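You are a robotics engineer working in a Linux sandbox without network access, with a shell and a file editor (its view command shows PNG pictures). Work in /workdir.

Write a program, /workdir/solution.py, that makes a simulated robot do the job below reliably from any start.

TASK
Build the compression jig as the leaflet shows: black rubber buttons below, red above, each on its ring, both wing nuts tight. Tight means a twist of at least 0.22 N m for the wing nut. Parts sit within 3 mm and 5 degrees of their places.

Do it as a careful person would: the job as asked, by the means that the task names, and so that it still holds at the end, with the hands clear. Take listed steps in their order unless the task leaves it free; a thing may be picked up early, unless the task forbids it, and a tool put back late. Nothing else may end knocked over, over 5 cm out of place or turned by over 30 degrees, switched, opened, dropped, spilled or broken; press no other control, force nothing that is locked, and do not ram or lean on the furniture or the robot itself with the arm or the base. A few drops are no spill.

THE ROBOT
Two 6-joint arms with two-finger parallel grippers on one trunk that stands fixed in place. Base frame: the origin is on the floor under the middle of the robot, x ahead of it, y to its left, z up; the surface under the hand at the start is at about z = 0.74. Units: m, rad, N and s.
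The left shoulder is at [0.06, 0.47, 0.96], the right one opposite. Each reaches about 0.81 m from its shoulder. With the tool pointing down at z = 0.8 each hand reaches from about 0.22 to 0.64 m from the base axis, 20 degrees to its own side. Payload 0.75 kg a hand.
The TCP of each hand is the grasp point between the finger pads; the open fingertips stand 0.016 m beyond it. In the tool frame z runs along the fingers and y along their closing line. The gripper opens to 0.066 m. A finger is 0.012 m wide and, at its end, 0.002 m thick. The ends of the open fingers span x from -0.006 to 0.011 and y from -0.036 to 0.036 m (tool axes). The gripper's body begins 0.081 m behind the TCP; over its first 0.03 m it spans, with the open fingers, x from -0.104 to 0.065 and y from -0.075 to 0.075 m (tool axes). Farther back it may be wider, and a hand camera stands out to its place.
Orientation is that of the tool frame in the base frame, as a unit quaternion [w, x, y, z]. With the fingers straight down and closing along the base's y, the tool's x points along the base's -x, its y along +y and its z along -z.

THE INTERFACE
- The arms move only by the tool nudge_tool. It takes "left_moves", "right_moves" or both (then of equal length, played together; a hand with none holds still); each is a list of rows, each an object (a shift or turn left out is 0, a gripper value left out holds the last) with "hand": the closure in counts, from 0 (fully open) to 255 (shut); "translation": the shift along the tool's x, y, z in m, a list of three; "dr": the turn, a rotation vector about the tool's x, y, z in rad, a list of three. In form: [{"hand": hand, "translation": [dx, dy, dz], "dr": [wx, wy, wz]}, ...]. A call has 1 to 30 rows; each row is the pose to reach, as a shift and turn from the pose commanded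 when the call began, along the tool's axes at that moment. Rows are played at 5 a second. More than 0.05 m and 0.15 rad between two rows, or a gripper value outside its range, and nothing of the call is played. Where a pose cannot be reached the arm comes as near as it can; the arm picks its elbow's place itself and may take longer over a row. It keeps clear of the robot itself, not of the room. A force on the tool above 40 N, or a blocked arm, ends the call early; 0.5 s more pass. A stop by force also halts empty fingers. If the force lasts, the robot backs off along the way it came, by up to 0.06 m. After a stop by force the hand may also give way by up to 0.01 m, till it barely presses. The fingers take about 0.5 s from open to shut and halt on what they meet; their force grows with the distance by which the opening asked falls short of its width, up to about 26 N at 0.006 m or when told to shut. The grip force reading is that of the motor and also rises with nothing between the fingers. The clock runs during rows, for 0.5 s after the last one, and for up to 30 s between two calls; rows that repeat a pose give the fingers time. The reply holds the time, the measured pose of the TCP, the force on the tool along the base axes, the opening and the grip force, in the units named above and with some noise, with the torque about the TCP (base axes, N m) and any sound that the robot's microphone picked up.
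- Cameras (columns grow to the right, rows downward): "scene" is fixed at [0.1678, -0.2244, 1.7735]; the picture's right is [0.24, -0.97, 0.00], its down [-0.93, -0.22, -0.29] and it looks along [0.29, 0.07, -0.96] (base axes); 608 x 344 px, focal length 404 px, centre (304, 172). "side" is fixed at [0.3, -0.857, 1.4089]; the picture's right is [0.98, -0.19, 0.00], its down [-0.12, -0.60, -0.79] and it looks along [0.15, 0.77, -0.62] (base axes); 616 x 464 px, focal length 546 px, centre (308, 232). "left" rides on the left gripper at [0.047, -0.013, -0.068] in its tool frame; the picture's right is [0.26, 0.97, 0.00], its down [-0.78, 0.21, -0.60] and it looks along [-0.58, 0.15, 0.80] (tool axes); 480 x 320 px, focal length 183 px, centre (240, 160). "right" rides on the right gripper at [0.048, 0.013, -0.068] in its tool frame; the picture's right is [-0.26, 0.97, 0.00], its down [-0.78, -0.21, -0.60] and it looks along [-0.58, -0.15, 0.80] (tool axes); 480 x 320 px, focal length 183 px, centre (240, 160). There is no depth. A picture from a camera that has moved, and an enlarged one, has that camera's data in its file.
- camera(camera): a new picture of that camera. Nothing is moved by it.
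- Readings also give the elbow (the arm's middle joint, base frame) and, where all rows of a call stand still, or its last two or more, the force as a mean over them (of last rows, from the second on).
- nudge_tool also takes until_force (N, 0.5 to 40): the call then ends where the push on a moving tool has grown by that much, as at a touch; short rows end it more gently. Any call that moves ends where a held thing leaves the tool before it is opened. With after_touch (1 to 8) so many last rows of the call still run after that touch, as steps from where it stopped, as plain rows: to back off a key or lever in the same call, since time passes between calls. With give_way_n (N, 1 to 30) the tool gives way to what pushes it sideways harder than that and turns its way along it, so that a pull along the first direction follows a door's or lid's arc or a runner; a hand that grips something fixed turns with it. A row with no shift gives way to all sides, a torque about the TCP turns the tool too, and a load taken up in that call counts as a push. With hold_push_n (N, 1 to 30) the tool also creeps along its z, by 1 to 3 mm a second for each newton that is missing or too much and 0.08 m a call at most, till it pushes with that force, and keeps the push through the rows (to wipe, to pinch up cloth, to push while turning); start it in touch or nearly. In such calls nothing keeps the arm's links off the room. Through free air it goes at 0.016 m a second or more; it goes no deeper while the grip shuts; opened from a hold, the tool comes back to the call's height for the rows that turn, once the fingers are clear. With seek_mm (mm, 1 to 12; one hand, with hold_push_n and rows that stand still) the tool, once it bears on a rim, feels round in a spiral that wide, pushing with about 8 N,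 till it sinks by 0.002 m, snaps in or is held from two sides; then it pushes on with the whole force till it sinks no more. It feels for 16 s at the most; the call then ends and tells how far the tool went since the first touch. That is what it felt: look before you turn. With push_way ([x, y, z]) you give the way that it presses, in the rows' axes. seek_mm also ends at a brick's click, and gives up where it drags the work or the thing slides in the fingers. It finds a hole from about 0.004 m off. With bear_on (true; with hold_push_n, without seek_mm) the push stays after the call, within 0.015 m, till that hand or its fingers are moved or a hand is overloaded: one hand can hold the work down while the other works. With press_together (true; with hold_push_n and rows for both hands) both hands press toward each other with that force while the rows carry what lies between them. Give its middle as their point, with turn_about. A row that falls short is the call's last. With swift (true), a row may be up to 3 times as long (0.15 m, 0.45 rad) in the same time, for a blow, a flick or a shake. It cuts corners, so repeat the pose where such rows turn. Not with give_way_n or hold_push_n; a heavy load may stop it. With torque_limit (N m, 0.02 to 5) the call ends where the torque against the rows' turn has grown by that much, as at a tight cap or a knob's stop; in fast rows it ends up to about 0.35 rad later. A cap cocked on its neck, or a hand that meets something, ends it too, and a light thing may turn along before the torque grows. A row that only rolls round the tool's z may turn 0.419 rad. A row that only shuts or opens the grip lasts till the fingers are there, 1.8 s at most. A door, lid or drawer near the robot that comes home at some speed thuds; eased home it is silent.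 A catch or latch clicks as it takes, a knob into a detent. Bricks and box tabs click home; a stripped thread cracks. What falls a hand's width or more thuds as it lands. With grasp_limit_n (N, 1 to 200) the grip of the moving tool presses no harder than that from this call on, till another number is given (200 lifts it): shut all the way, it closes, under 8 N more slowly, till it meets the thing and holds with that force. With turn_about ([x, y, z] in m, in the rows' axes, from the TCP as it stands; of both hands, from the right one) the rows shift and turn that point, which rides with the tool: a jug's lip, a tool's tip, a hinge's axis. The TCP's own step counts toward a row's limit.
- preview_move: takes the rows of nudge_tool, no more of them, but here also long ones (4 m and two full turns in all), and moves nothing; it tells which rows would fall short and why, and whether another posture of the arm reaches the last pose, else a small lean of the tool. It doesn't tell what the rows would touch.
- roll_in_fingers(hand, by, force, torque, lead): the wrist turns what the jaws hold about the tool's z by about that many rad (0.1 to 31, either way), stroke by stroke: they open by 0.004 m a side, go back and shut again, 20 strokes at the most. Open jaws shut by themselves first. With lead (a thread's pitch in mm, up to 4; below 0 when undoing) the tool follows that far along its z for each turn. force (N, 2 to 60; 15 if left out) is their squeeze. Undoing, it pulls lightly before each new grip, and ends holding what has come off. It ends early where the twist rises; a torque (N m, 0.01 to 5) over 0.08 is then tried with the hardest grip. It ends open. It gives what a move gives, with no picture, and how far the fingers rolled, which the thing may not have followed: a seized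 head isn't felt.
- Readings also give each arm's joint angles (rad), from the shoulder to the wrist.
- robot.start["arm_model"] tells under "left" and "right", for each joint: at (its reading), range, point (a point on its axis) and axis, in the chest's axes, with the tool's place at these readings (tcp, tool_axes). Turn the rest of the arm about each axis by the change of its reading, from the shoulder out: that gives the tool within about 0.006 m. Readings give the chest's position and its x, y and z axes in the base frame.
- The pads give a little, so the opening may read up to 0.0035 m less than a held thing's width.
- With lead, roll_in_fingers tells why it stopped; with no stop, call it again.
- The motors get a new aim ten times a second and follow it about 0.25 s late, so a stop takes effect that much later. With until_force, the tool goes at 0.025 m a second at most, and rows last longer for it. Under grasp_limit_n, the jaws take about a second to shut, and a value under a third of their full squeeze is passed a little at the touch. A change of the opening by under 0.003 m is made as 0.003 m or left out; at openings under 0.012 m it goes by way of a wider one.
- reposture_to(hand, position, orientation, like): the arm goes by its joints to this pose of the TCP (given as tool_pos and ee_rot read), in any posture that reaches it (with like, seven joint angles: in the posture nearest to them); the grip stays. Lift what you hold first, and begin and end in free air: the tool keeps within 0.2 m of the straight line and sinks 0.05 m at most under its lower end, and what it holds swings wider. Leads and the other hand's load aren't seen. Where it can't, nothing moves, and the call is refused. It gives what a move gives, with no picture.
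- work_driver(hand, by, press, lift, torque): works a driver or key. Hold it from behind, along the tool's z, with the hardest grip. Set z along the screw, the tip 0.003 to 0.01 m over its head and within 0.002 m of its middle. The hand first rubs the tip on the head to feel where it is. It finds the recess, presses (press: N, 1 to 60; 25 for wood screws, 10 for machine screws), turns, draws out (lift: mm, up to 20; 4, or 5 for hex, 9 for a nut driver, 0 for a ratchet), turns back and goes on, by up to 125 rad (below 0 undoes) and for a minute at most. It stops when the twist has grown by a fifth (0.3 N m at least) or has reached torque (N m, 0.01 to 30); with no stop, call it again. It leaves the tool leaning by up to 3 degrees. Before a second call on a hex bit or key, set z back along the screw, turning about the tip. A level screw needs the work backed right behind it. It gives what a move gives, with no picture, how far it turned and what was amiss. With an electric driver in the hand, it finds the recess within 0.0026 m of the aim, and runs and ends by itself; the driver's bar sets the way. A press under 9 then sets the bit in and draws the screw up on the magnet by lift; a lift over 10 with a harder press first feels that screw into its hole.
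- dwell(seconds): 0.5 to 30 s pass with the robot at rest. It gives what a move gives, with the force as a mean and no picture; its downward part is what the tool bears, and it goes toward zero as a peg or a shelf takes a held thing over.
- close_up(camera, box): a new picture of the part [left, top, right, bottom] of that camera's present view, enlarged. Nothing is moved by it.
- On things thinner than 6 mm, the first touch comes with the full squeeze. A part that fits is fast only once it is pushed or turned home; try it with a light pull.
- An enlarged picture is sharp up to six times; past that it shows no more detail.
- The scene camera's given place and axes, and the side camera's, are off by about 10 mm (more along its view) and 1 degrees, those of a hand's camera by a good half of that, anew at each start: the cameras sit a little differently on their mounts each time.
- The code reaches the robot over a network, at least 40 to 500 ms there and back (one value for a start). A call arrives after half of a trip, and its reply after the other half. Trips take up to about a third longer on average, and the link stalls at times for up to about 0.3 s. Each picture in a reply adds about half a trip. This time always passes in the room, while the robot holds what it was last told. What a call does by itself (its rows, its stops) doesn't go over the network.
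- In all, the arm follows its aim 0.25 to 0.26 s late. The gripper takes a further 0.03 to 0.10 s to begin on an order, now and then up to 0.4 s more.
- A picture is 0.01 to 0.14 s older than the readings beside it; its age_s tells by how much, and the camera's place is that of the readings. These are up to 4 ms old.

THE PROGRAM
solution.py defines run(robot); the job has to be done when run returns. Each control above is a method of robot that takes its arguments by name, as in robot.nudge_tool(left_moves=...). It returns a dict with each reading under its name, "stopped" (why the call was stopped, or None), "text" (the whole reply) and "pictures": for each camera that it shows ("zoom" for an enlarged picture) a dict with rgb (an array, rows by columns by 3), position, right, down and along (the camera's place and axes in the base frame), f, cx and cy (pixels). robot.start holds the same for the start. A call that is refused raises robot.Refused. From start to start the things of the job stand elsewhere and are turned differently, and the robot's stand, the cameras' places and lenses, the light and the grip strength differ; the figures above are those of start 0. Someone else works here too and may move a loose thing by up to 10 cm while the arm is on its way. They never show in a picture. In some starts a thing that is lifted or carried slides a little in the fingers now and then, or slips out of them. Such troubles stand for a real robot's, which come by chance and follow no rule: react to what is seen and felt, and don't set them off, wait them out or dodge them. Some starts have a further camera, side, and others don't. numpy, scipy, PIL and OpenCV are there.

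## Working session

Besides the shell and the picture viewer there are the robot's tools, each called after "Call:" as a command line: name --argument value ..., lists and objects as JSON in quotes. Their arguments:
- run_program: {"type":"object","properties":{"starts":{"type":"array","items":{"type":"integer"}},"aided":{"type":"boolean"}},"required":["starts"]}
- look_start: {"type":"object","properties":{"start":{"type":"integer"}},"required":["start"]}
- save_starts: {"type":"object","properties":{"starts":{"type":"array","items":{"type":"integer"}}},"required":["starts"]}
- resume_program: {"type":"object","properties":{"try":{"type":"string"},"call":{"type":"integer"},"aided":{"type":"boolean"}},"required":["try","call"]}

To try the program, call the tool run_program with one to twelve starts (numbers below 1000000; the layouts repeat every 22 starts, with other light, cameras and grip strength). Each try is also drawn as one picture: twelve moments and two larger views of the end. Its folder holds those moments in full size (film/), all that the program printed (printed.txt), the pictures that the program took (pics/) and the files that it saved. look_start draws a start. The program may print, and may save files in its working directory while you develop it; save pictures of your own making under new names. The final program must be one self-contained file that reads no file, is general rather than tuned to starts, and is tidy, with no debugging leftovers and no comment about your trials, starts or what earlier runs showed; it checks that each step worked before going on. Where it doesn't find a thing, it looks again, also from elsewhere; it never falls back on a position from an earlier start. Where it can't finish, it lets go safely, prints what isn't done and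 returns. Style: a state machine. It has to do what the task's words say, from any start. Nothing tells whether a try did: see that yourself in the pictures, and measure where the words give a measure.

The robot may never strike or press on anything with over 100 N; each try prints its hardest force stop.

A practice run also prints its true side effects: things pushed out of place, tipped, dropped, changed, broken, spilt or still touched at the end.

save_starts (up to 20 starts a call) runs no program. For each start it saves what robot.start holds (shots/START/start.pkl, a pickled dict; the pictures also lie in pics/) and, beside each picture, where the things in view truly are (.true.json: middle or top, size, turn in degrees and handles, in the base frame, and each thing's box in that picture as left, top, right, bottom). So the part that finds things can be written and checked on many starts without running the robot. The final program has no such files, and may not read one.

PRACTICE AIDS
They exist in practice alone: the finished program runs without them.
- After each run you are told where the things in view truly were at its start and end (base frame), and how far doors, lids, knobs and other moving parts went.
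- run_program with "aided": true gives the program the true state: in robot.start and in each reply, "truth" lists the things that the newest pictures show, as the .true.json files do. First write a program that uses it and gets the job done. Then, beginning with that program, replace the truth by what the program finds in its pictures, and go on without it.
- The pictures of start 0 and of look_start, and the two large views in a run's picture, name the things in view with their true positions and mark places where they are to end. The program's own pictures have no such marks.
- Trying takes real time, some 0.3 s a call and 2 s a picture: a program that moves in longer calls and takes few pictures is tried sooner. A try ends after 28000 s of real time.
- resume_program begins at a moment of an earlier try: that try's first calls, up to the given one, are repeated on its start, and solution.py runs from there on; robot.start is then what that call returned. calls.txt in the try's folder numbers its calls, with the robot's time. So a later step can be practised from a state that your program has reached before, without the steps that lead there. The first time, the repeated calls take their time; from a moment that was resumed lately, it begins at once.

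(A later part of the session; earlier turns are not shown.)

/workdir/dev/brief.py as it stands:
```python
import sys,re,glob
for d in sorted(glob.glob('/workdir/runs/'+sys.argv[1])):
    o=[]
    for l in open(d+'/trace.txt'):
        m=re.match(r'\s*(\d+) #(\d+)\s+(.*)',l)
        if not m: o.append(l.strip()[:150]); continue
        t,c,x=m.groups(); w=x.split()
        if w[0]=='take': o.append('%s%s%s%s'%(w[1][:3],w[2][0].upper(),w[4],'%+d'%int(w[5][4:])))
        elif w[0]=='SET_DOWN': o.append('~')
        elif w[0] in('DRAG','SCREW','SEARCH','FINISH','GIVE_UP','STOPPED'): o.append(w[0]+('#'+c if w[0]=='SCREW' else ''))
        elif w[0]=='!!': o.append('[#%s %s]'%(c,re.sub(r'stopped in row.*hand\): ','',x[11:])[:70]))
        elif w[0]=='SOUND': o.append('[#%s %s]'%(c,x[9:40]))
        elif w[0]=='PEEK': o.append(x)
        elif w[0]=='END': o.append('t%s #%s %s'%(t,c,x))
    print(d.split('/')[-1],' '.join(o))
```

Call:
run_program --starts '[220,223,226,227,229,232,233,234,236,237,241,235]' --aided true

```text
start 220: the program ran to its end; ended at 1804 s after 1121 calls; force stops 0; side effects: none; picture: runs/048_start220/film.png
truly, at the start (base frame, m): compression jig base middle [0.527, -0.017, 0.79], turned 7.0 degrees; brass spacer middle [0.393, 0.028, 0.757], turned -55.0 degrees; brass spacer middle [0.378, 0.099, 0.757], turned 107.0 degrees; black rubber button middle [0.375, -0.142, 0.758], turned 115.0 degrees; black rubber button middle [0.471, -0.302, 0.758], turned 59.0 degrees; black rubber button middle [0.655, -0.447, 0.754], turned 48.0 degrees; pressure plate middle [0.515, 0.14, 0.766], turned -90.0 degrees; brass spacer middle [0.378, 0.174, 0.757], turned -151.0 degrees; brass spacer middle [0.448, 0.183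, 0.757], turned -54.0 degrees; red rubber button middle [0.396, -0.089, 0.758], turned 52.0 degrees; red rubber button middle [0.548, -0.435, 0.758], turned -60.0 degrees; red rubber button middle [0.498, -0.456, 0.754], turned -180.0 degrees; pressure plate middle [0.6, 0.14, 0.766], turned -90.0 degrees; thick washer middle [0.58, -0.25, 0.762], turned -90.0 degrees; thick washer middle [0.58, -0.31, 0.762], turned -90.0 degrees; wing nut middle [0.633, -0.271, 0.76], turned -115.0 degrees
truly, at the end (base frame, m): compression jig base middle [0.36, -0.072, 0.79], turned 2.0 degrees; brass spacer middle [0.289, -0.074, 0.769], turned -44.0 degrees; brass spacer middle [0.29, -0.074, 0.789], turned 99.0 degrees; black rubber button middle [0.359, -0.072, 0.77], turned 149.0 degrees; black rubber button middle [0.324, -0.073, 0.77], turned 66.0 degrees; black rubber button middle [0.396, -0.07, 0.77], turned 153.0 degrees; pressure plate middle [0.359, -0.072, 0.78], turned 2.0 degrees; brass spacer middle [0.429, -0.069, 0.789], turned -166.0 degrees; brass spacer middle [0.43, -0.069, 0.769], turned -53.0 degrees; red rubber button middle [0.36, -0.071, 0.79], turned 43.0 degrees; red rubber button middle [0.323, -0.073, 0.79], turned -24.0 degrees; red rubber button middle [0.396, -0.07, 0.79], turned -79.0 degrees; pressure plate middle [0.36, -0.072, 0.801], turned 2.0 degrees; thick washer middle [0.43, -0.069, 0.806], turned -75.0 degrees; thick washer middle [0.29, -0.074, 0.806], turned -47.0 degrees; wing nut middle [0.29, -0.074, 0.818], turned 89.0 degrees
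setback in fetch: the spacer is not there
setback in screw: the stack is not where it was
the jig is built and both wing nuts are tight

start 223: the program ran to its end; ended at 1468 s after 979 calls; force stops 0; side effects: none; picture: runs/048_start223/film.png
truly, at the start (base frame, m): compression jig base middle [0.499, 0.078, 0.79], turned 4.0 degrees; brass spacer middle [0.677, 0.29, 0.745], turned -150.0 degrees; brass spacer middle [0.448, 0.293, 0.757], turned -133.0 degrees; black rubber button middle [0.4, -0.025, 0.758], turned -113.0 degrees; black rubber button middle [0.366, -0.335, 0.758], turned 83.0 degrees; black rubber button middle [0.375, -0.207, 0.758], turned 44.0 degrees; pressure plate middle [0.515, 0.24, 0.766], turned -90.0 degrees; brass spacer middle [0.395, 0.212, 0.757], turned -15.0 degrees; brass spacer middle [0.39, 0.275, 0.757], turned -132.0 degrees; red rubber button middle [0.507, -0.15, 0.758], turned -90.0 degrees; red rubber button middle [0.524, -0.042, 0.758], turned 136.0 degrees; red rubber button middle [0.64, -0.312, 0.758], turned 81.0 degrees; pressure plate middle [0.6, 0.24, 0.766], turned -90.0 degrees; thick washer middle [0.58, -0.15, 0.762], turned -90.0 degrees; thick washer middle [0.58, -0.21, 0.762], turned -90.0 degrees; wing nut middle [0.523, -0.209, 0.76], turned 119.0 degrees
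truly, at the end (base frame, m): compression jig base middle [0.383, -0.026, 0.79], turned -59.0 degrees; brass spacer middle [0.419, -0.087, 0.769], turned 159.0 degrees; brass spacer middle [0.418, -0.087, 0.789], turned -154.0 degrees; black rubber button middle [0.401, -0.057, 0.77], turned -43.0 degrees; black rubber button middle [0.365, 0.005, 0.77], turned -162.0 degrees; black rubber button middle [0.384, -0.026, 0.77], turned 69.0 degrees; pressure plate middle [0.383, -0.026, 0.78], turned -59.0 degrees; brass spacer middle [0.347, 0.034, 0.769], turned -27.0 degrees; brass spacer middle [0.347, 0.034, 0.789], turned -138.0 degrees; red rubber button middle [0.365, 0.005, 0.79], turned -110.0 degrees; red rubber button middle [0.402, -0.058, 0.79], turned -154.0 degrees; red rubber button middle [0.382, -0.025, 0.79], turned 76.0 degrees; pressure plate middle [0.383, -0.026, 0.8], turned -59.0 degrees; thick washer middle [0.42, -0.087, 0.806], turned -97.0 degrees; thick washer middle [0.347, 0.033, 0.806], turned -65.0 degrees; wing nut middle [0.347, 0.034, 0.818], turned -24.0 degrees
the jig is built and both wing nuts are tight

start 226: the program ran to its end; ended at 1569 s after 1035 calls; force stops 0; side effects: none; picture: runs/048_start226/film.png
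truly, at the start (base frame, m): compression jig base middle [0.515, -0.09, 0.79], turned -90.0 degrees; brass spacer middle [0.354, -0.071, 0.757], turned 162.0 degrees; brass spacer middle [0.363, 0.111, 0.757], turned -30.0 degrees; black rubber button middle [0.442, -0.179, 0.758], turned 140.0 degrees; black rubber button middle [0.552, -0.425, 0.758], turned -107.0 degrees; black rubber button middle [0.501, -0.429, 0.758], turned -26.0 degrees; pressure plate middle [0.515, 0.14, 0.766], turned -90.0 degrees; brass spacer middle [0.364, 0.211, 0.757], turned 5.0 degrees; brass spacer middle [0.562, 0.252, 0.757], turned 94.0 degrees; red rubber button middle [0.511, -0.219, 0.758], turned 75.0 degrees; red rubber button middle [0.439, -0.425, 0.758], turned -106.0 degrees; red rubber button middle [0.646, -0.447, 0.754], turned -146.0 degrees; pressure plate middle [0.6, 0.14, 0.766], turned -90.0 degrees; thick washer middle [0.58, -0.25, 0.762], turned -90.0 degrees; thick washer middle [0.58, -0.31, 0.762], turned -90.0 degrees; wing nut middle [0.342, -0.245, 0.76], turned 67.0 degrees
truly, at the end (base frame, m): compression jig base middle [0.411, -0.05, 0.79], turned -60.0 degrees; brass spacer middle [0.445, -0.111, 0.769], turned 167.0 degrees; brass spacer middle [0.445, -0.111, 0.789], turned -24.0 degrees; black rubber button middle [0.411, -0.05, 0.77], turned -136.0 degrees; black rubber button middle [0.429, -0.081, 0.77], turned -128.0 degrees; black rubber button middle [0.395, -0.019, 0.77], turned 28.0 degrees; pressure plate middle [0.411, -0.049, 0.78], turned -60.0 degrees; brass spacer middle [0.377, 0.011, 0.789], turned -14.0 degrees; brass spacer middle [0.377, 0.011, 0.769], turned 46.0 degrees; red rubber button middle [0.412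, -0.05, 0.79], turned 53.0 degrees; red rubber button middle [0.429, -0.081, 0.79], turned -111.0 degrees; red rubber button middle [0.395, -0.018, 0.79], turned -96.0 degrees; pressure plate middle [0.412, -0.05, 0.8], turned -61.0 degrees; thick washer middle [0.378, 0.011, 0.807], turned -102.0 degrees; thick washer middle [0.446, -0.111, 0.806], turned -57.0 degrees; wing nut middle [0.377, 0.011, 0.819], turned 83.0 degrees
setback in fetch: the red is not there
the jig is built and both wing nuts are tight

start 227: the program ran to its end; ended at 1571 s after 1021 calls; force stops 0; side effects: none; picture: runs/048_start227/film.png
truly, at the start (base frame, m): compression jig base middle [0.567, 0.02, 0.79], turned 11.0 degrees; brass spacer middle [0.537, -0.17, 0.757], turned -170.0 degrees; brass spacer middle [0.351, 0.166, 0.757], turned 110.0 degrees; black rubber button middle [0.413, -0.061, 0.758], turned 50.0 degrees; black rubber button middle [0.524, -0.104, 0.758], turned 37.0 degrees; black rubber button middle [0.388, -0.343, 0.758], turned 29.0 degrees; pressure plate middle [0.515, 0.19, 0.766], turned -90.0 degrees; brass spacer middle [0.405, 0.144, 0.757], turned 3.0 degrees; brass spacer middle [0.4, 0.241, 0.757], turned 63.0 degrees; red rubber button middle [0.41, 0.002, 0.758], turned -60.0 degrees; red rubber button middle [0.661, -0.11, 0.754], turned -65.0 degrees; red rubber button middle [0.357, -0.243, 0.758], turned -101.0 degrees; pressure plate middle [0.6, 0.19, 0.766], turned -90.0 degrees; thick washer middle [0.58, -0.2, 0.762], turned -90.0 degrees; thick washer middle [0.58, -0.26, 0.762], turned -90.0 degrees; wing nut middle [0.617, -0.343, 0.76], turned 118.0 degrees
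truly, at the end (base frame, m): compression jig base middle [0.368, -0.051, 0.79], turned -35.0 degrees; brass spacer middle [0.311, -0.01, 0.769], turned 174.0 degrees; brass spacer middle [0.425, -0.091, 0.789], turned 82.0 degrees; black rubber button middle [0.367, -0.051, 0.77], turned 33.0 degrees; black rubber button middle [0.397, -0.072, 0.77], turned -9.0 degrees; black rubber button middle [0.338, -0.03, 0.77], turned 43.0 degrees; pressure plate middle [0.368, -0.051, 0.78], turned -35.0 degrees; brass spacer middle [0.311, -0.01, 0.789], turned -26.0 degrees; brass spacer middle [0.425, -0.09, 0.769], turned 17.0 degrees; red rubber button middle [0.367, -0.052, 0.79], turned -77.0 degrees; red rubber button middle [0.397, -0.071, 0.79], turned -140.0 degrees; red rubber button middle [0.339, -0.03, 0.79], turned -103.0 degrees; pressure plate middle [0.368, -0.051, 0.8], turned -35.0 degrees; thick washer middle [0.425, -0.092, 0.806], turned -98.0 degrees; thick washer middle [0.311, -0.011, 0.807], turned -54.0 degrees; wing nut middle [0.311, -0.01, 0.819], turned -163.0 degrees
setback in fetch: the fingers have missed the spacer
the jig is built and both wing nuts are tight

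start 229: the program ran to its end; ended at 1659 s after 978 calls; force stops 0; side effects: none; picture: runs/048_start229/film.png
truly, at the start (base frame, m): compression jig base middle [0.555, -0.154, 0.79], turned 178.0 degrees; brass spacer middle [0.663, 0.153, 0.751], turned -92.0 degrees; brass spacer middle [0.409, 0.118, 0.757], turned -7.0 degrees; black rubber button middle [0.493, -0.244, 0.758], turned -21.0 degrees; black rubber button middle [0.608, -0.052, 0.758], turned -124.0 degrees; black rubber button middle [0.613, -0.433, 0.758], turned 175.0 degrees; pressure plate middle [0.515, 0.14, 0.766], turned -90.0 degrees; brass spacer middle [0.365, 0.218, 0.757], turned 113.0 degrees; brass spacer middle [0.437, 0.25, 0.757], turned -90.0 degrees; red rubber button middle [0.381, -0.116, 0.758], turned -119.0 degrees; red rubber button middle [0.516, -0.319, 0.758], turned 26.0 degrees; red rubber button middle [0.635, -0.337, 0.758], turned -56.0 degrees; pressure plate middle [0.6, 0.14, 0.766], turned -90.0 degrees; thick washer middle [0.58, -0.25, 0.762], turned -90.0 degrees; thick washer middle [0.58, -0.31, 0.762], turned -90.0 degrees; wing nut middle [0.36, -0.196, 0.76], turned 19.0 degrees
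truly, at the end (base frame, m): compression jig base middle [0.407, -0.04, 0.79], turned 134.0 degrees; brass spacer middle [0.455, -0.09, 0.789], turned -136.0 degrees; brass spacer middle [0.456, -0.091, 0.769], turned -44.0 degrees; black rubber button middle [0.407, -0.04, 0.77], turned 33.0 degrees; black rubber button middle [0.432, -0.066, 0.77], turned -25.0 degrees; black rubber button middle [0.382, -0.014, 0.77], turned -41.0 degrees; pressure plate middle [0.407, -0.039, 0.78], turned -46.0 degrees; brass spacer middle [0.359, 0.01, 0.789], turned 106.0 degrees; brass spacer middle [0.358, 0.011, 0.769], turned -137.0 degrees; red rubber button middle [0.406, -0.039, 0.79], turned -155.0 degrees; red rubber button middle [0.381, -0.013, 0.791], turned -11.0 degrees; red rubber button middle [0.431, -0.065, 0.79], turned -63.0 degrees; pressure plate middle [0.407, -0.04, 0.801], turned -46.0 degrees; thick washer middle [0.455, -0.09, 0.806], turned -91.0 degrees; thick washer middle [0.359, 0.011, 0.807], turned -46.0 degrees; wing nut middle [0.455, -0.09, 0.818], turned -161.0 degrees
setback in seat: the black button does not go to its ring
setback in fetch: the spacer is not there
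the jig is built and both wing nuts are tight

start 232: the program ran to its end; ended at 2042 s after 1181 calls; force stops 0; side effects: none; picture: runs/048_start232/film.png
truly, at the start (base frame, m): compression jig base middle [0.633, -0.074, 0.79], turned 83.0 degrees; brass spacer middle [0.361, 0.097, 0.757], turned 112.0 degrees; brass spacer middle [0.45, 0.231, 0.757], turned 113.0 degrees; black rubber button middle [0.387, -0.066, 0.758], turned -87.0 degrees; black rubber button middle [0.352, -0.269, 0.758], turned -137.0 degrees; black rubber button middle [0.597, -0.377, 0.758], turned 146.0 degrees; pressure plate middle [0.515, 0.19, 0.766], turned -90.0 degrees; brass spacer middle [0.386, 0.21, 0.757], turned -175.0 degrees; brass spacer middle [0.388, 0.142, 0.757], turned 80.0 degrees; red rubber button middle [0.45, -0.024, 0.758], turned -173.0 degrees; red rubber button middle [0.402, -0.405, 0.755], turned -4.0 degrees; red rubber button middle [0.522, -0.172, 0.758], turned 28.0 degrees; pressure plate middle [0.6, 0.19, 0.766], turned -90.0 degrees; thick washer middle [0.58, -0.2, 0.762], turned -90.0 degrees; thick washer middle [0.58, -0.26, 0.762], turned -90.0 degrees; wing nut middle [0.358, -0.129, 0.76], turned 65.0 degrees
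truly, at the end (base frame, m): compression jig base middle [0.372, -0.063, 0.79], turned -6.0 degrees; brass spacer middle [0.302, -0.056, 0.789], turned 104.0 degrees; brass spacer middle [0.302, -0.056, 0.769], turned 43.0 degrees; black rubber button middle [0.408, -0.068, 0.77], turned -110.0 degrees; black rubber button middle [0.372, -0.064, 0.77], turned -144.0 degrees; black rubber button middle [0.337, -0.059, 0.77], turned 168.0 degrees; pressure plate middle [0.371, -0.063, 0.78], turned 174.0 degrees; brass spacer middle [0.441, -0.07, 0.789], turned 178.0 degrees; brass spacer middle [0.441, -0.07, 0.769], turned 60.0 degrees; red rubber button middle [0.372, -0.064, 0.79], turned 135.0 degrees; red rubber button middle [0.407, -0.068, 0.79], turned -11.0 degrees; red rubber button middle [0.336, -0.06, 0.79], turned 64.0 degrees; pressure plate middle [0.371, -0.063, 0.8], turned -6.0 degrees; thick washer middle [0.441, -0.07, 0.807], turned -106.0 degrees; thick washer middle [0.302, -0.056, 0.806], turned -62.0 degrees; wing nut middle [0.441, -0.07, 0.819], turned -6.0 degrees
setback in drag: the base is not where it was
setback in seat: the nut does not go onto the stud
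the jig is built and both wing nuts are tight

start 233: the program ran to its end; ended at 1579 s after 1048 calls; force stops 0; side effects: none; picture: runs/048_start233/film.png
truly, at the start (base frame, m): compression jig base middle [0.556, -0.066, 0.79], turned -177.0 degrees; brass spacer middle [0.357, -0.038, 0.757], turned -6.0 degrees; brass spacer middle [0.451, 0.148, 0.757], turned -45.0 degrees; black rubber button middle [0.409, -0.075, 0.758], turned 5.0 degrees; black rubber button middle [0.405, -0.414, 0.758], turned 112.0 degrees; black rubber button middle [0.632, -0.362, 0.758], turned 144.0 degrees; pressure plate middle [0.515, 0.14, 0.766], turned -90.0 degrees; brass spacer middle [0.35, 0.161, 0.757], turned 135.0 degrees; brass spacer middle [0.387, 0.228, 0.757], turned 12.0 degrees; red rubber button middle [0.447, -0.184, 0.758], turned -5.0 degrees; red rubber button middle [0.444, -0.362, 0.758], turned 68.0 degrees; red rubber button middle [0.38, -0.361, 0.758], turned 148.0 degrees; pressure plate middle [0.6, 0.14, 0.766], turned -90.0 degrees; thick washer middle [0.58, -0.25, 0.762], turned -90.0 degrees; thick washer middle [0.58, -0.31, 0.762], turned -90.0 degrees; wing nut middle [0.579, -0.202, 0.76], turned -81.0 degrees
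truly, at the end (base frame, m): compression jig base middle [0.384, -0.051, 0.79], turned 171.0 degrees; brass spacer middle [0.314, -0.039, 0.769], turned -10.0 degrees; brass spacer middle [0.453, -0.062, 0.769], turned -49.0 degrees; black rubber button middle [0.384, -0.051, 0.77], turned -14.0 degrees; black rubber button middle [0.348, -0.044, 0.77], turned 123.0 degrees; black rubber button middle [0.419, -0.056, 0.77], turned 141.0 degrees; pressure plate middle [0.384, -0.051, 0.78], turned -9.0 degrees; brass spacer middle [0.315, -0.04, 0.789], turned 131.0 degrees; brass spacer middle [0.453, -0.063, 0.789], turned 67.0 degrees; red rubber button middle [0.419, -0.057, 0.79], turned -9.0 degrees; red rubber button middle [0.348, -0.045, 0.79], turned 110.0 degrees; red rubber button middle [0.383, -0.05, 0.79], turned 144.0 degrees; pressure plate middle [0.384, -0.051, 0.8], turned -9.0 degrees; thick washer middle [0.453, -0.062, 0.806], turned -99.0 degrees; thick washer middle [0.315, -0.04, 0.807], turned -58.0 degrees; wing nut middle [0.453, -0.062, 0.818], turned 135.0 degrees
setback in fetch: the fingers have missed the nut
setback in fetch: the nut is not there
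setback in search: a nut is not to be found
setback in search: a nut is not to be found
the jig is built and both wing nuts are tight

start 234: the program ran to its end; ended at 1919 s after 1155 calls; force stops 0; side effects: none; picture: runs/048_start234/film.png
truly, at the start (base frame, m): compression jig base middle [0.515, -0.09, 0.79], turned -90.0 degrees; brass spacer middle [0.36, 0.06, 0.757], turned -26.0 degrees; brass spacer middle [0.45, 0.213, 0.757], turned 81.0 degrees; black rubber button middle [0.45, -0.087, 0.758], turned -73.0 degrees; black rubber button middle [0.61, -0.011, 0.758], turned 122.0 degrees; black rubber button middle [0.396, -0.333, 0.758], turned 25.0 degrees; pressure plate middle [0.515, 0.14, 0.766], turned -90.0 degrees; brass spacer middle [0.386, 0.22, 0.757], turned -7.0 degrees; brass spacer middle [0.394, 0.124, 0.757], turned 116.0 degrees; red rubber button middle [0.394, -0.184, 0.758], turned -166.0 degrees; red rubber button middle [0.436, -0.385, 0.758], turned 160.0 degrees; red rubber button middle [0.341, -0.324, 0.758], turned 131.0 degrees; pressure plate middle [0.6, 0.14, 0.766], turned -90.0 degrees; thick washer middle [0.58, -0.25, 0.762], turned -90.0 degrees; thick washer middle [0.58, -0.31, 0.762], turned -90.0 degrees; wing nut middle [0.537, -0.316, 0.76], turned 117.0 degrees
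truly, at the end (base frame, m): compression jig base middle [0.391, -0.07, 0.79], turned -56.0 degrees; brass spacer middle [0.429, -0.128, 0.769], turned -25.0 degrees; brass spacer middle [0.351, -0.012, 0.769], turned 51.0 degrees; black rubber button middle [0.391, -0.069, 0.77], turned -90.0 degrees; black rubber button middle [0.371, -0.04, 0.77], turned 29.0 degrees; black rubber button middle [0.41, -0.099, 0.77], turned -9.0 degrees; pressure plate middle [0.391, -0.071, 0.78], turned -56.0 degrees; brass spacer middle [0.352, -0.012, 0.789], turned -10.0 degrees; brass spacer middle [0.429, -0.129, 0.789], turned 105.0 degrees; red rubber button middle [0.391, -0.069, 0.79], turned 160.0 degrees; red rubber button middle [0.41, -0.1, 0.79], turned 157.0 degrees; red rubber button middle [0.369, -0.039, 0.79], turned 113.0 degrees; pressure plate middle [0.391, -0.071, 0.801], turned -56.0 degrees; thick washer middle [0.352, -0.012, 0.807], turned -83.0 degrees; thick washer middle [0.43, -0.127, 0.806], turned -70.0 degrees; wing nut middle [0.43, -0.128, 0.818], turned -90.0 degrees
setback in fetch: the left arm was stopped: stopped in row 6 (left hand): the held thing left the tool; the commanded pose is now the measured one
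setback in fetch: the left arm was stopped: stopped in row 7 (left hand): the held thing left the tool; the commanded pose is now the measured one
the jig is built and both wing nuts are tight

start 236: the program ran to its end; ended at 2128 s after 1071 calls; force stops 0; side effects: none; picture: runs/048_start236/film.png
truly, at the start (base frame, m): compression jig base middle [0.347, -0.045, 0.79], turned -80.0 degrees; brass spacer middle [0.577, -0.038, 0.757], turned -128.0 degrees; brass spacer middle [0.382, 0.206, 0.757], turned -67.0 degrees; black rubber button middle [0.393, -0.257, 0.758], turned 135.0 degrees; black rubber button middle [0.665, -0.402, 0.753], turned 63.0 degrees; black rubber button middle [0.371, -0.182, 0.758], turned 57.0 degrees; pressure plate middle [0.515, 0.14, 0.766], turned -90.0 degrees; brass spacer middle [0.378, 0.16, 0.757], turned 98.0 degrees; brass spacer middle [0.429, 0.161, 0.757], turned 92.0 degrees; red rubber button middle [0.43, -0.162, 0.758], turned 176.0 degrees; red rubber button middle [0.649, -0.157, 0.758], turned -153.0 degrees; red rubber button middle [0.663, -0.345, 0.753], turned -141.0 degrees; pressure plate middle [0.6, 0.14, 0.766], turned -90.0 degrees; thick washer middle [0.58, -0.25, 0.762], turned -90.0 degrees; thick washer middle [0.58, -0.31, 0.762], turned -90.0 degrees; wing nut middle [0.579, -0.173, 0.76], turned 51.0 degrees
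truly, at the end (base frame, m): compression jig base middle [0.372, -0.049, 0.79], turned -68.0 degrees; brass spacer middle [0.4, -0.114, 0.769], turned -96.0 degrees; brass spacer middle [0.346, 0.015, 0.769], turned -96.0 degrees; black rubber button middle [0.386, -0.082, 0.77], turned -135.0 degrees; black rubber button middle [0.359, -0.016, 0.77], turned 147.0 degrees; black rubber button middle [0.373, -0.049, 0.77], turned 58.0 degrees; pressure plate middle [0.373, -0.049, 0.78], turned -67.0 degrees; brass spacer middle [0.346, 0.016, 0.789], turned 100.0 degrees; brass spacer middle [0.399, -0.113, 0.789], turned 144.0 degrees; red rubber button middle [0.386, -0.082, 0.791], turned -94.0 degrees; red rubber button middle [0.373, -0.049, 0.791], turned -93.0 degrees; red rubber button middle [0.358, -0.016, 0.791], turned -56.0 degrees; pressure plate middle [0.372, -0.049, 0.801], turned -67.0 degrees; thick washer middle [0.345, 0.015, 0.807], turned -97.0 degrees; thick washer middle [0.399, -0.113, 0.807], turned -51.0 degrees; wing nut middle [0.399, -0.113, 0.826], turned -128.0 degrees
setback in inspect: the nut is not to be seen on its seat
setback in fetch: the nut is not there
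setback in fetch: the nut is not there
setback in fetch: the nut is not there
setback in fetch: the nut is not there
setback in fetch: the nut is not there
setback in fetch: the nut is not there
setback in fetch: the nut is not there
setback in fetch: the nut is not there
setback in fetch: the nut is not there
setback in fetch: the nut is not there
setback in fetch: the nut is not there
setback in fetch: the nut is not there
setback in fetch: the nut is not there
setback in fetch: the nut is not there
setback in fetch: the nut is not there
setback in fetch: the nut is not there
setback in fetch: the nut is not there
setback in fetch: the nut is not there
setback in fetch: the nut is not there
setback in fetch: the nut is not there
setback in fetch: the nut is not there
setback in fetch: the nut is not there
setback in fetch: the nut is not there
setback in fetch: the nut is not there
setback in fetch: the nut is not there
setback in fetch: the nut is not there
setback in fetch: the nut is not there
setback in fetch: the nut is not there
setback in fetch: the nut is not there
setback in fetch: the nut is not there

start 237: the program ran to its end; ended at 1535 s after 990 calls; force stops 0; side effects: none; picture: runs/048_start237/film.png
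truly, at the start (base frame, m): compression jig base middle [0.563, -0.04, 0.79], turned 179.0 degrees; brass spacer middle [0.44, 0.01, 0.757], turned 127.0 degrees; brass spacer middle [0.432, 0.193, 0.757], turned 3.0 degrees; black rubber button middle [0.403, -0.17, 0.758], turned 106.0 degrees; black rubber button middle [0.356, -0.25, 0.758], turned 11.0 degrees; black rubber button middle [0.535, -0.322, 0.758], turned -14.0 degrees; pressure plate middle [0.515, 0.14, 0.766], turned -90.0 degrees; brass spacer middle [0.363, 0.21, 0.757], turned 8.0 degrees; brass spacer middle [0.42, 0.245, 0.757], turned -71.0 degrees; red rubber button middle [0.387, -0.088, 0.758], turned -106.0 degrees; red rubber button middle [0.351, -0.174, 0.758], turned -70.0 degrees; red rubber button middle [0.651, -0.374, 0.758], turned 138.0 degrees; pressure plate middle [0.6, 0.14, 0.766], turned -90.0 degrees; thick washer middle [0.58, -0.25, 0.762], turned -90.0 degrees; thick washer middle [0.58, -0.31, 0.762], turned -90.0 degrees; wing nut middle [0.623, -0.241, 0.76], turned 90.0 degrees
truly, at the end (base frame, m): compression jig base middle [0.369, -0.069, 0.79], turned 161.0 degrees; brass spacer middle [0.436, -0.091, 0.769], turned 110.0 degrees; brass spacer middle [0.436, -0.091, 0.789], turned -12.0 degrees; black rubber button middle [0.335, -0.057, 0.77], turned 75.0 degrees; black rubber button middle [0.369, -0.07, 0.77], turned -5.0 degrees; black rubber button middle [0.403, -0.08, 0.77], turned -45.0 degrees; pressure plate middle [0.369, -0.068, 0.78], turned 161.0 degrees; brass spacer middle [0.303, -0.046, 0.789], turned -8.0 degrees; brass spacer middle [0.303, -0.047, 0.769], turned -113.0 degrees; red rubber button middle [0.369, -0.069, 0.79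], turned -128.0 degrees; red rubber button middle [0.335, -0.057, 0.79], turned -85.0 degrees; red rubber button middle [0.403, -0.081, 0.79], turned 122.0 degrees; pressure plate middle [0.369, -0.068, 0.8], turned -19.0 degrees; thick washer middle [0.436, -0.092, 0.806], turned -115.0 degrees; thick washer middle [0.304, -0.046, 0.807], turned -69.0 degrees; wing nut middle [0.303, -0.046, 0.819], turned -148.0 degrees
setback in fetch: the red is not there
setback in fetch: the right arm was stopped: stopped in row 8 (right hand): the held thing left the tool; the commanded pose is now the measured one
setback in fetch: the fingers have missed the nut
the jig is built and both wing nuts are tight

start 241: the program ran to its end; ended at 1673 s after 1067 calls; force stops 0; side effects: none; picture: runs/048_start241/film.png
truly, at the start (base frame, m): compression jig base middle [0.441, -0.16, 0.79], turned 106.0 degrees; brass spacer middle [0.257, -0.238, 0.757], turned 89.0 degrees; brass spacer middle [0.308, 0.09, 0.757], turned 174.0 degrees; black rubber button middle [0.307, -0.349, 0.758], turned 145.0 degrees; black rubber button middle [0.448, -0.526, 0.758], turned -53.0 degrees; black rubber button middle [0.248, -0.413, 0.758], turned -14.0 degrees; pressure plate middle [0.415, 0.04, 0.766], turned -90.0 degrees; brass spacer middle [0.319, 0.151, 0.757], turned 136.0 degrees; brass spacer middle [0.287, 0.035, 0.757], turned 111.0 degrees; red rubber button middle [0.326, -0.211, 0.758], turned -168.0 degrees; red rubber button middle [0.395, -0.414, 0.758], turned 152.0 degrees; red rubber button middle [0.34, -0.503, 0.758], turned 130.0 degrees; pressure plate middle [0.5, 0.04, 0.766], turned -90.0 degrees; thick washer middle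 [0.48, -0.35, 0.762], turned -90.0 degrees; thick washer middle [0.48, -0.41, 0.762], turned -90.0 degrees; wing nut middle [0.436, -0.329, 0.76], turned 90.0 degrees
truly, at the end (base frame, m): compression jig base middle [0.353, -0.09, 0.79], turned 123.0 degrees; brass spacer middle [0.316, -0.032, 0.789], turned 105.0 degrees; brass spacer middle [0.39, -0.15, 0.789], turned 143.0 degrees; black rubber button middle [0.353, -0.09, 0.77], turned 132.0 degrees; black rubber button middle [0.372, -0.121, 0.77], turned -54.0 degrees; black rubber button middle [0.333, -0.061, 0.77], turned 93.0 degrees; pressure plate middle [0.353, -0.089, 0.78], turned 123.0 degrees; brass spacer middle [0.316, -0.031, 0.769], turned 131.0 degrees; brass spacer middle [0.39, -0.149, 0.769], turned 114.0 degrees; red rubber button middle [0.353, -0.091, 0.79], turned -151.0 degrees; red rubber button middle [0.373, -0.121, 0.79], turned -131.0 degrees; red rubber button middle [0.333, -0.06, 0.79], turned -168.0 degrees; pressure plate middle [0.353, -0.09, 0.8], turned -58.0 degrees; thick washer middle [0.315, -0.031, 0.806], turned -74.0 degrees; thick washer middle [0.389, -0.15, 0.806], turned -51.0 degrees; wing nut middle [0.39, -0.149, 0.818], turned 14.0 degrees
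setback in seat: the plate sticks on its way down
the jig is built and both wing nuts are tight

start 235: the program ran to its end; ended at 1994 s after 1167 calls; force stops 0; side effects: none; picture: runs/048_start235/film.png
truly, at the start (base frame, m): compression jig base middle [0.531, -0.178, 0.79], turned -177.0 degrees; brass spacer middle [0.52, -0.076, 0.757], turned -56.0 degrees; brass spacer middle [0.354, 0.125, 0.757], turned -149.0 degrees; black rubber button middle [0.461, -0.046, 0.758], turned 77.0 degrees; black rubber button middle [0.369, -0.424, 0.758], turned 78.0 degrees; black rubber button middle [0.342, -0.364, 0.758], turned 23.0 degrees; pressure plate middle [0.515, 0.14, 0.766], turned -90.0 degrees; brass spacer middle [0.387, 0.226, 0.757], turned 127.0 degrees; brass spacer middle [0.445, 0.12, 0.757], turned -97.0 degrees; red rubber button middle [0.445, -0.106, 0.758], turned -26.0 degrees; red rubber button middle [0.343, -0.298, 0.758], turned 24.0 degrees; red rubber button middle [0.662, -0.323, 0.754], turned -17.0 degrees; pressure plate middle [0.6, 0.14, 0.766], turned -90.0 degrees; thick washer middle [0.58, -0.25, 0.762], turned -90.0 degrees; thick washer middle [0.58, -0.31, 0.762], turned -90.0 degrees; wing nut middle [0.48, -0.38, 0.76], turned -145.0 degrees
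truly, at the end (base frame, m): compression jig base middle [0.363, -0.08, 0.79], turned 131.0 degrees; brass spacer middle [0.409, -0.133, 0.769], turned -89.0 degrees; brass spacer middle [0.316, -0.028, 0.789], turned -166.0 degrees; black rubber button middle [0.363, -0.081, 0.77], turned 90.0 degrees; black rubber button middle [0.34, -0.053, 0.77], turned 151.0 degrees; black rubber button middle [0.387, -0.107, 0.77], turned -70.0 degrees; pressure plate middle [0.363, -0.081, 0.78], turned -49.0 degrees; brass spacer middle [0.316, -0.028, 0.769], turned 64.0 degrees; brass spacer middle [0.41, -0.133, 0.789], turned -145.0 degrees; red rubber button middle [0.363, -0.081, 0.79], turned -40.0 degrees; red rubber button middle [0.34, -0.054, 0.79], turned -9.0 degrees; red rubber button middle [0.385, -0.11, 0.79], turned 107.0 degrees; pressure plate middle [0.363, -0.08, 0.8], turned -49.0 degrees; thick washer middle [0.316, -0.027, 0.806], turned -71.0 degrees; thick washer middle [0.408, -0.133, 0.807], turned -116.0 degrees; wing nut middle [0.317, -0.028, 0.818], turned 143.0 degrees
setback in fetch: the red is not there
setback in seat: the nut does not go onto the stud
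the jig is built and both wing nuts are tight
```

```bash
cd /workdir; python dev/brief.py '048*' | sed -E 's/(spa|bla|red|pla|was)[LR][0-9a-z]+[+-][0-9]+ //g' | cut -c1-700
```

```text
048_start220 ~ DRAG [#112 the spacer is not there] ~ nutR2-30 ~ nutR0+0 nutR3-25 ~ nutR0+0 SCREW#740 SCREW#906 [#908 the stack is not where it was] SCREW#917 SCREW#1100 FINISH PEEK 0 b+0[-1.0,0.0] b+1[0.0,0.7] b-1[-0.0,0.3] r+0[0.0,1.0] r+1[0.0,0.7] r-1[-1.0,0.3] t1804 #1121 END cpu 95Traceback (most recent call last):
  File "/workdir/dev/brief.py", line 8, in <module>
    if w[0]=='take': o.append('%s%s%s%s'%(w[1][:3],w[2][0].upper(),w[4],'%+d'%int(w[5][4:])))
                                                                              ~~~^^^^^^^^^^
ValueError: invalid literal for int() with base 10: ''
```

```bash
cd /workdir; ls; ls runs | tail -15; wc -l src/*.py; grep -h "PEEK\|SETBACK" runs/048_*/trace.txt | cut -c1-200 | head -120
```

```text
build.sh
clean_v1.py
dev
mont.py
pics
runs
shots
solution.py
src
src_before_tidy
start0
tool_starts.py
tool_truth.py
045_start125
046_start125
047_start125
048_start220
048_start223
048_start226
048_start227
048_start229
048_start232
048_start233
048_start234
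048_start235
048_start236
048_start237
048_start241
   104 src/10_geometry.py
   319 src/20_arm.py
   295 src/30_view.py
    93 src/40_parts.py
   351 src/50_survey.py
   446 src/60_plan.py
   247 src/70_sight.py
   576 src/80_build.py
  2431 total
 205 #112 !! SETBACK the spacer is not there
1483 #908 !! SETBACK the stack is not where it was
1796 #1119    PEEK 0 b+0[-1.0,0.0] b+1[0.0,0.7] b-1[-0.0,0.3] r+0[0.0,1.0] r+1[0.0,0.7] r-1[-1.0,0.3]
1460 #977    PEEK 0 b+0[0.5,0.9] b+1[-0.2,-0.5] b-1[0.2,0.5] r+0[-1.4,-0.3] r+1[1.2,-0.2] r-1[0.2,0.5]
 549 #334 !! SETBACK the red is not there
1561 #1033    PEEK 0 b+0[0.0,0.0] b+1[-0.2,0.1] b-1[1.2,1.6] r+0[0.5,0.9] r+1[-0.2,0.1] r-1[0.3,2.1]
 548 #337 !! SETBACK the fingers have missed the spacer
1564 #1019    PEEK 0 b+0[-0.8,-0.6] b+1[-0.2,-0.6] b-1[-0.6,-0.0] r+0[-0.2,-1.4] r+1[-0.8,0.3] r-1[0.2,0.6]
 310 #169 !! SETBACK the black button does not go to its ring
 566 #321 !! SETBACK the spacer is not there
1651 #976    PEEK 0 b+0[0.0,0.0] b+1[0.1,-0.1] b-1[-0.1,0.1] r+0[1.4,0.0] r+1[1.5,-0.1] r-1[1.3,0.1]
 250 #132 !! SETBACK the base is not where it was
1418 #806 !! SETBACK the nut does not go onto the stud
2034 #1179    PEEK 0 b+0[0.1,-1.0] b+1[0.3,-1.2] b-1[0.8,0.3] r+0[0.1,-1.0] r+1[-0.7,-1.3] r-1[-0.1,-0.8]
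 175 #102 !! SETBACK the fingers have missed the nut
 865 #563 !! SETBACK the nut is not there
 975 #631 !! SETBACK a nut is not to be found
1012 #653 !! SETBACK a nut is not to be found
1571 #1046    PEEK 0 b+0[0.0,0.0] b+1[0.7,-1.3] b-1[0.6,-0.5] r+0[1.1,-0.8] r+1[0.5,-0.3] r-1[0.5,0.5]
 767 #450 !! SETBACK the left arm was stopped: stopped in row 6 (left hand): the held thing left the tool; the commanded pose is now the measured one
 995 #585 !! SETBACK the left arm was stopped: stopped in row 7 (left hand): the held thing left the tool; the commanded pose is now the measured one
1910 #1153    PEEK 0 b+0[-0.8,0.6] b+1[-1.3,-0.5] b-1[-0.1,0.2] r+0[-0.8,0.6] r+1[-0.5,-1.0] r-1[-2.0,-0.9]
 710 #410 !! SETBACK the red is not there
1393 #807 !! SETBACK the nut does not go onto the stud
1986 #1165    PEEK 0 b+0[-0.8,0.7] b+1[-0.5,-0.4] b-1[-0.1,-0.4] r+0[-0.8,0.7] r+1[-1.3,0.3] r-1[-1.1,3.1]
1153 #680 !! SETBACK the nut is not to be seen on its seat
1182 #693 !! SETBACK the nut is not there
1213 #706 !! SETBACK the nut is not there
1244 #719 !! SETBACK the nut is not there
1275 #732 !! SETBACK the nut is not there
1306 #745 !! SETBACK the nut is not there
1336 #758 !! SETBACK the nut is not there
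1367 #771 !! SETBACK the nut is not there
1398 #784 !! SETBACK the nut is not there
1429 #797 !! SETBACK the nut is not there
1460 #810 !! SETBACK the nut is not there
1489 #823 !! SETBACK the nut is not there
1520 #836 !! SETBACK the nut is not there
1552 #849 !! SETBACK the nut is not there
1584 #862 !! SETBACK the nut is not there
1618 #875 !! SETBACK the nut is not there
1651 #888 !! SETBACK the nut is not there
1683 #901 !! SETBACK the nut is not there
1718 #914 !! SETBACK the nut is not there
1752 #927 !! SETBACK the nut is not there
1785 #940 !! SETBACK the nut is not there
1818 #953 !! SETBACK the nut is not there
1850 #966 !! SETBACK the nut is not there
1882 #979 !! SETBACK the nut is not there
1915 #992 !! SETBACK the nut is not there
1950 #1005 !! SETBACK the nut is not there
1983 #1018 !! SETBACK the nut is not there
2017 #1031 !! SETBACK the nut is not there
2053 #1044 !! SETBACK the nut is not there
2087 #1057 !! SETBACK the nut is not there
2124 #1070 !! SETBACK the nut is not there
  97 #56 !! SETBACK the red is not there
 890 #560 !! SETBACK the right arm was stopped: stopped in row 8 (right hand): the held thing left the tool; the commanded pose is now the measured one
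 936 #581 !! SETBACK the fingers have missed the nut
1528 #988    PEEK 0 b+0[-0.3,0.9] b+1[0.1,-0.3] b-1[0.3,-0.7] r+0[0.0,0.0] r+1[0.1,-0.3] r-1[-0.1,0.3]
 818 #532 !! SETBACK the plate sticks on its way down
1664 #1065    PEEK 0 b+0[0.0,-0.0] b+1[-0.8,1.0] b-1[-0.3,0.9] r+0[-0.8,0.5] r+1[0.1,0.4] r-1[-0.9,0.1]
```

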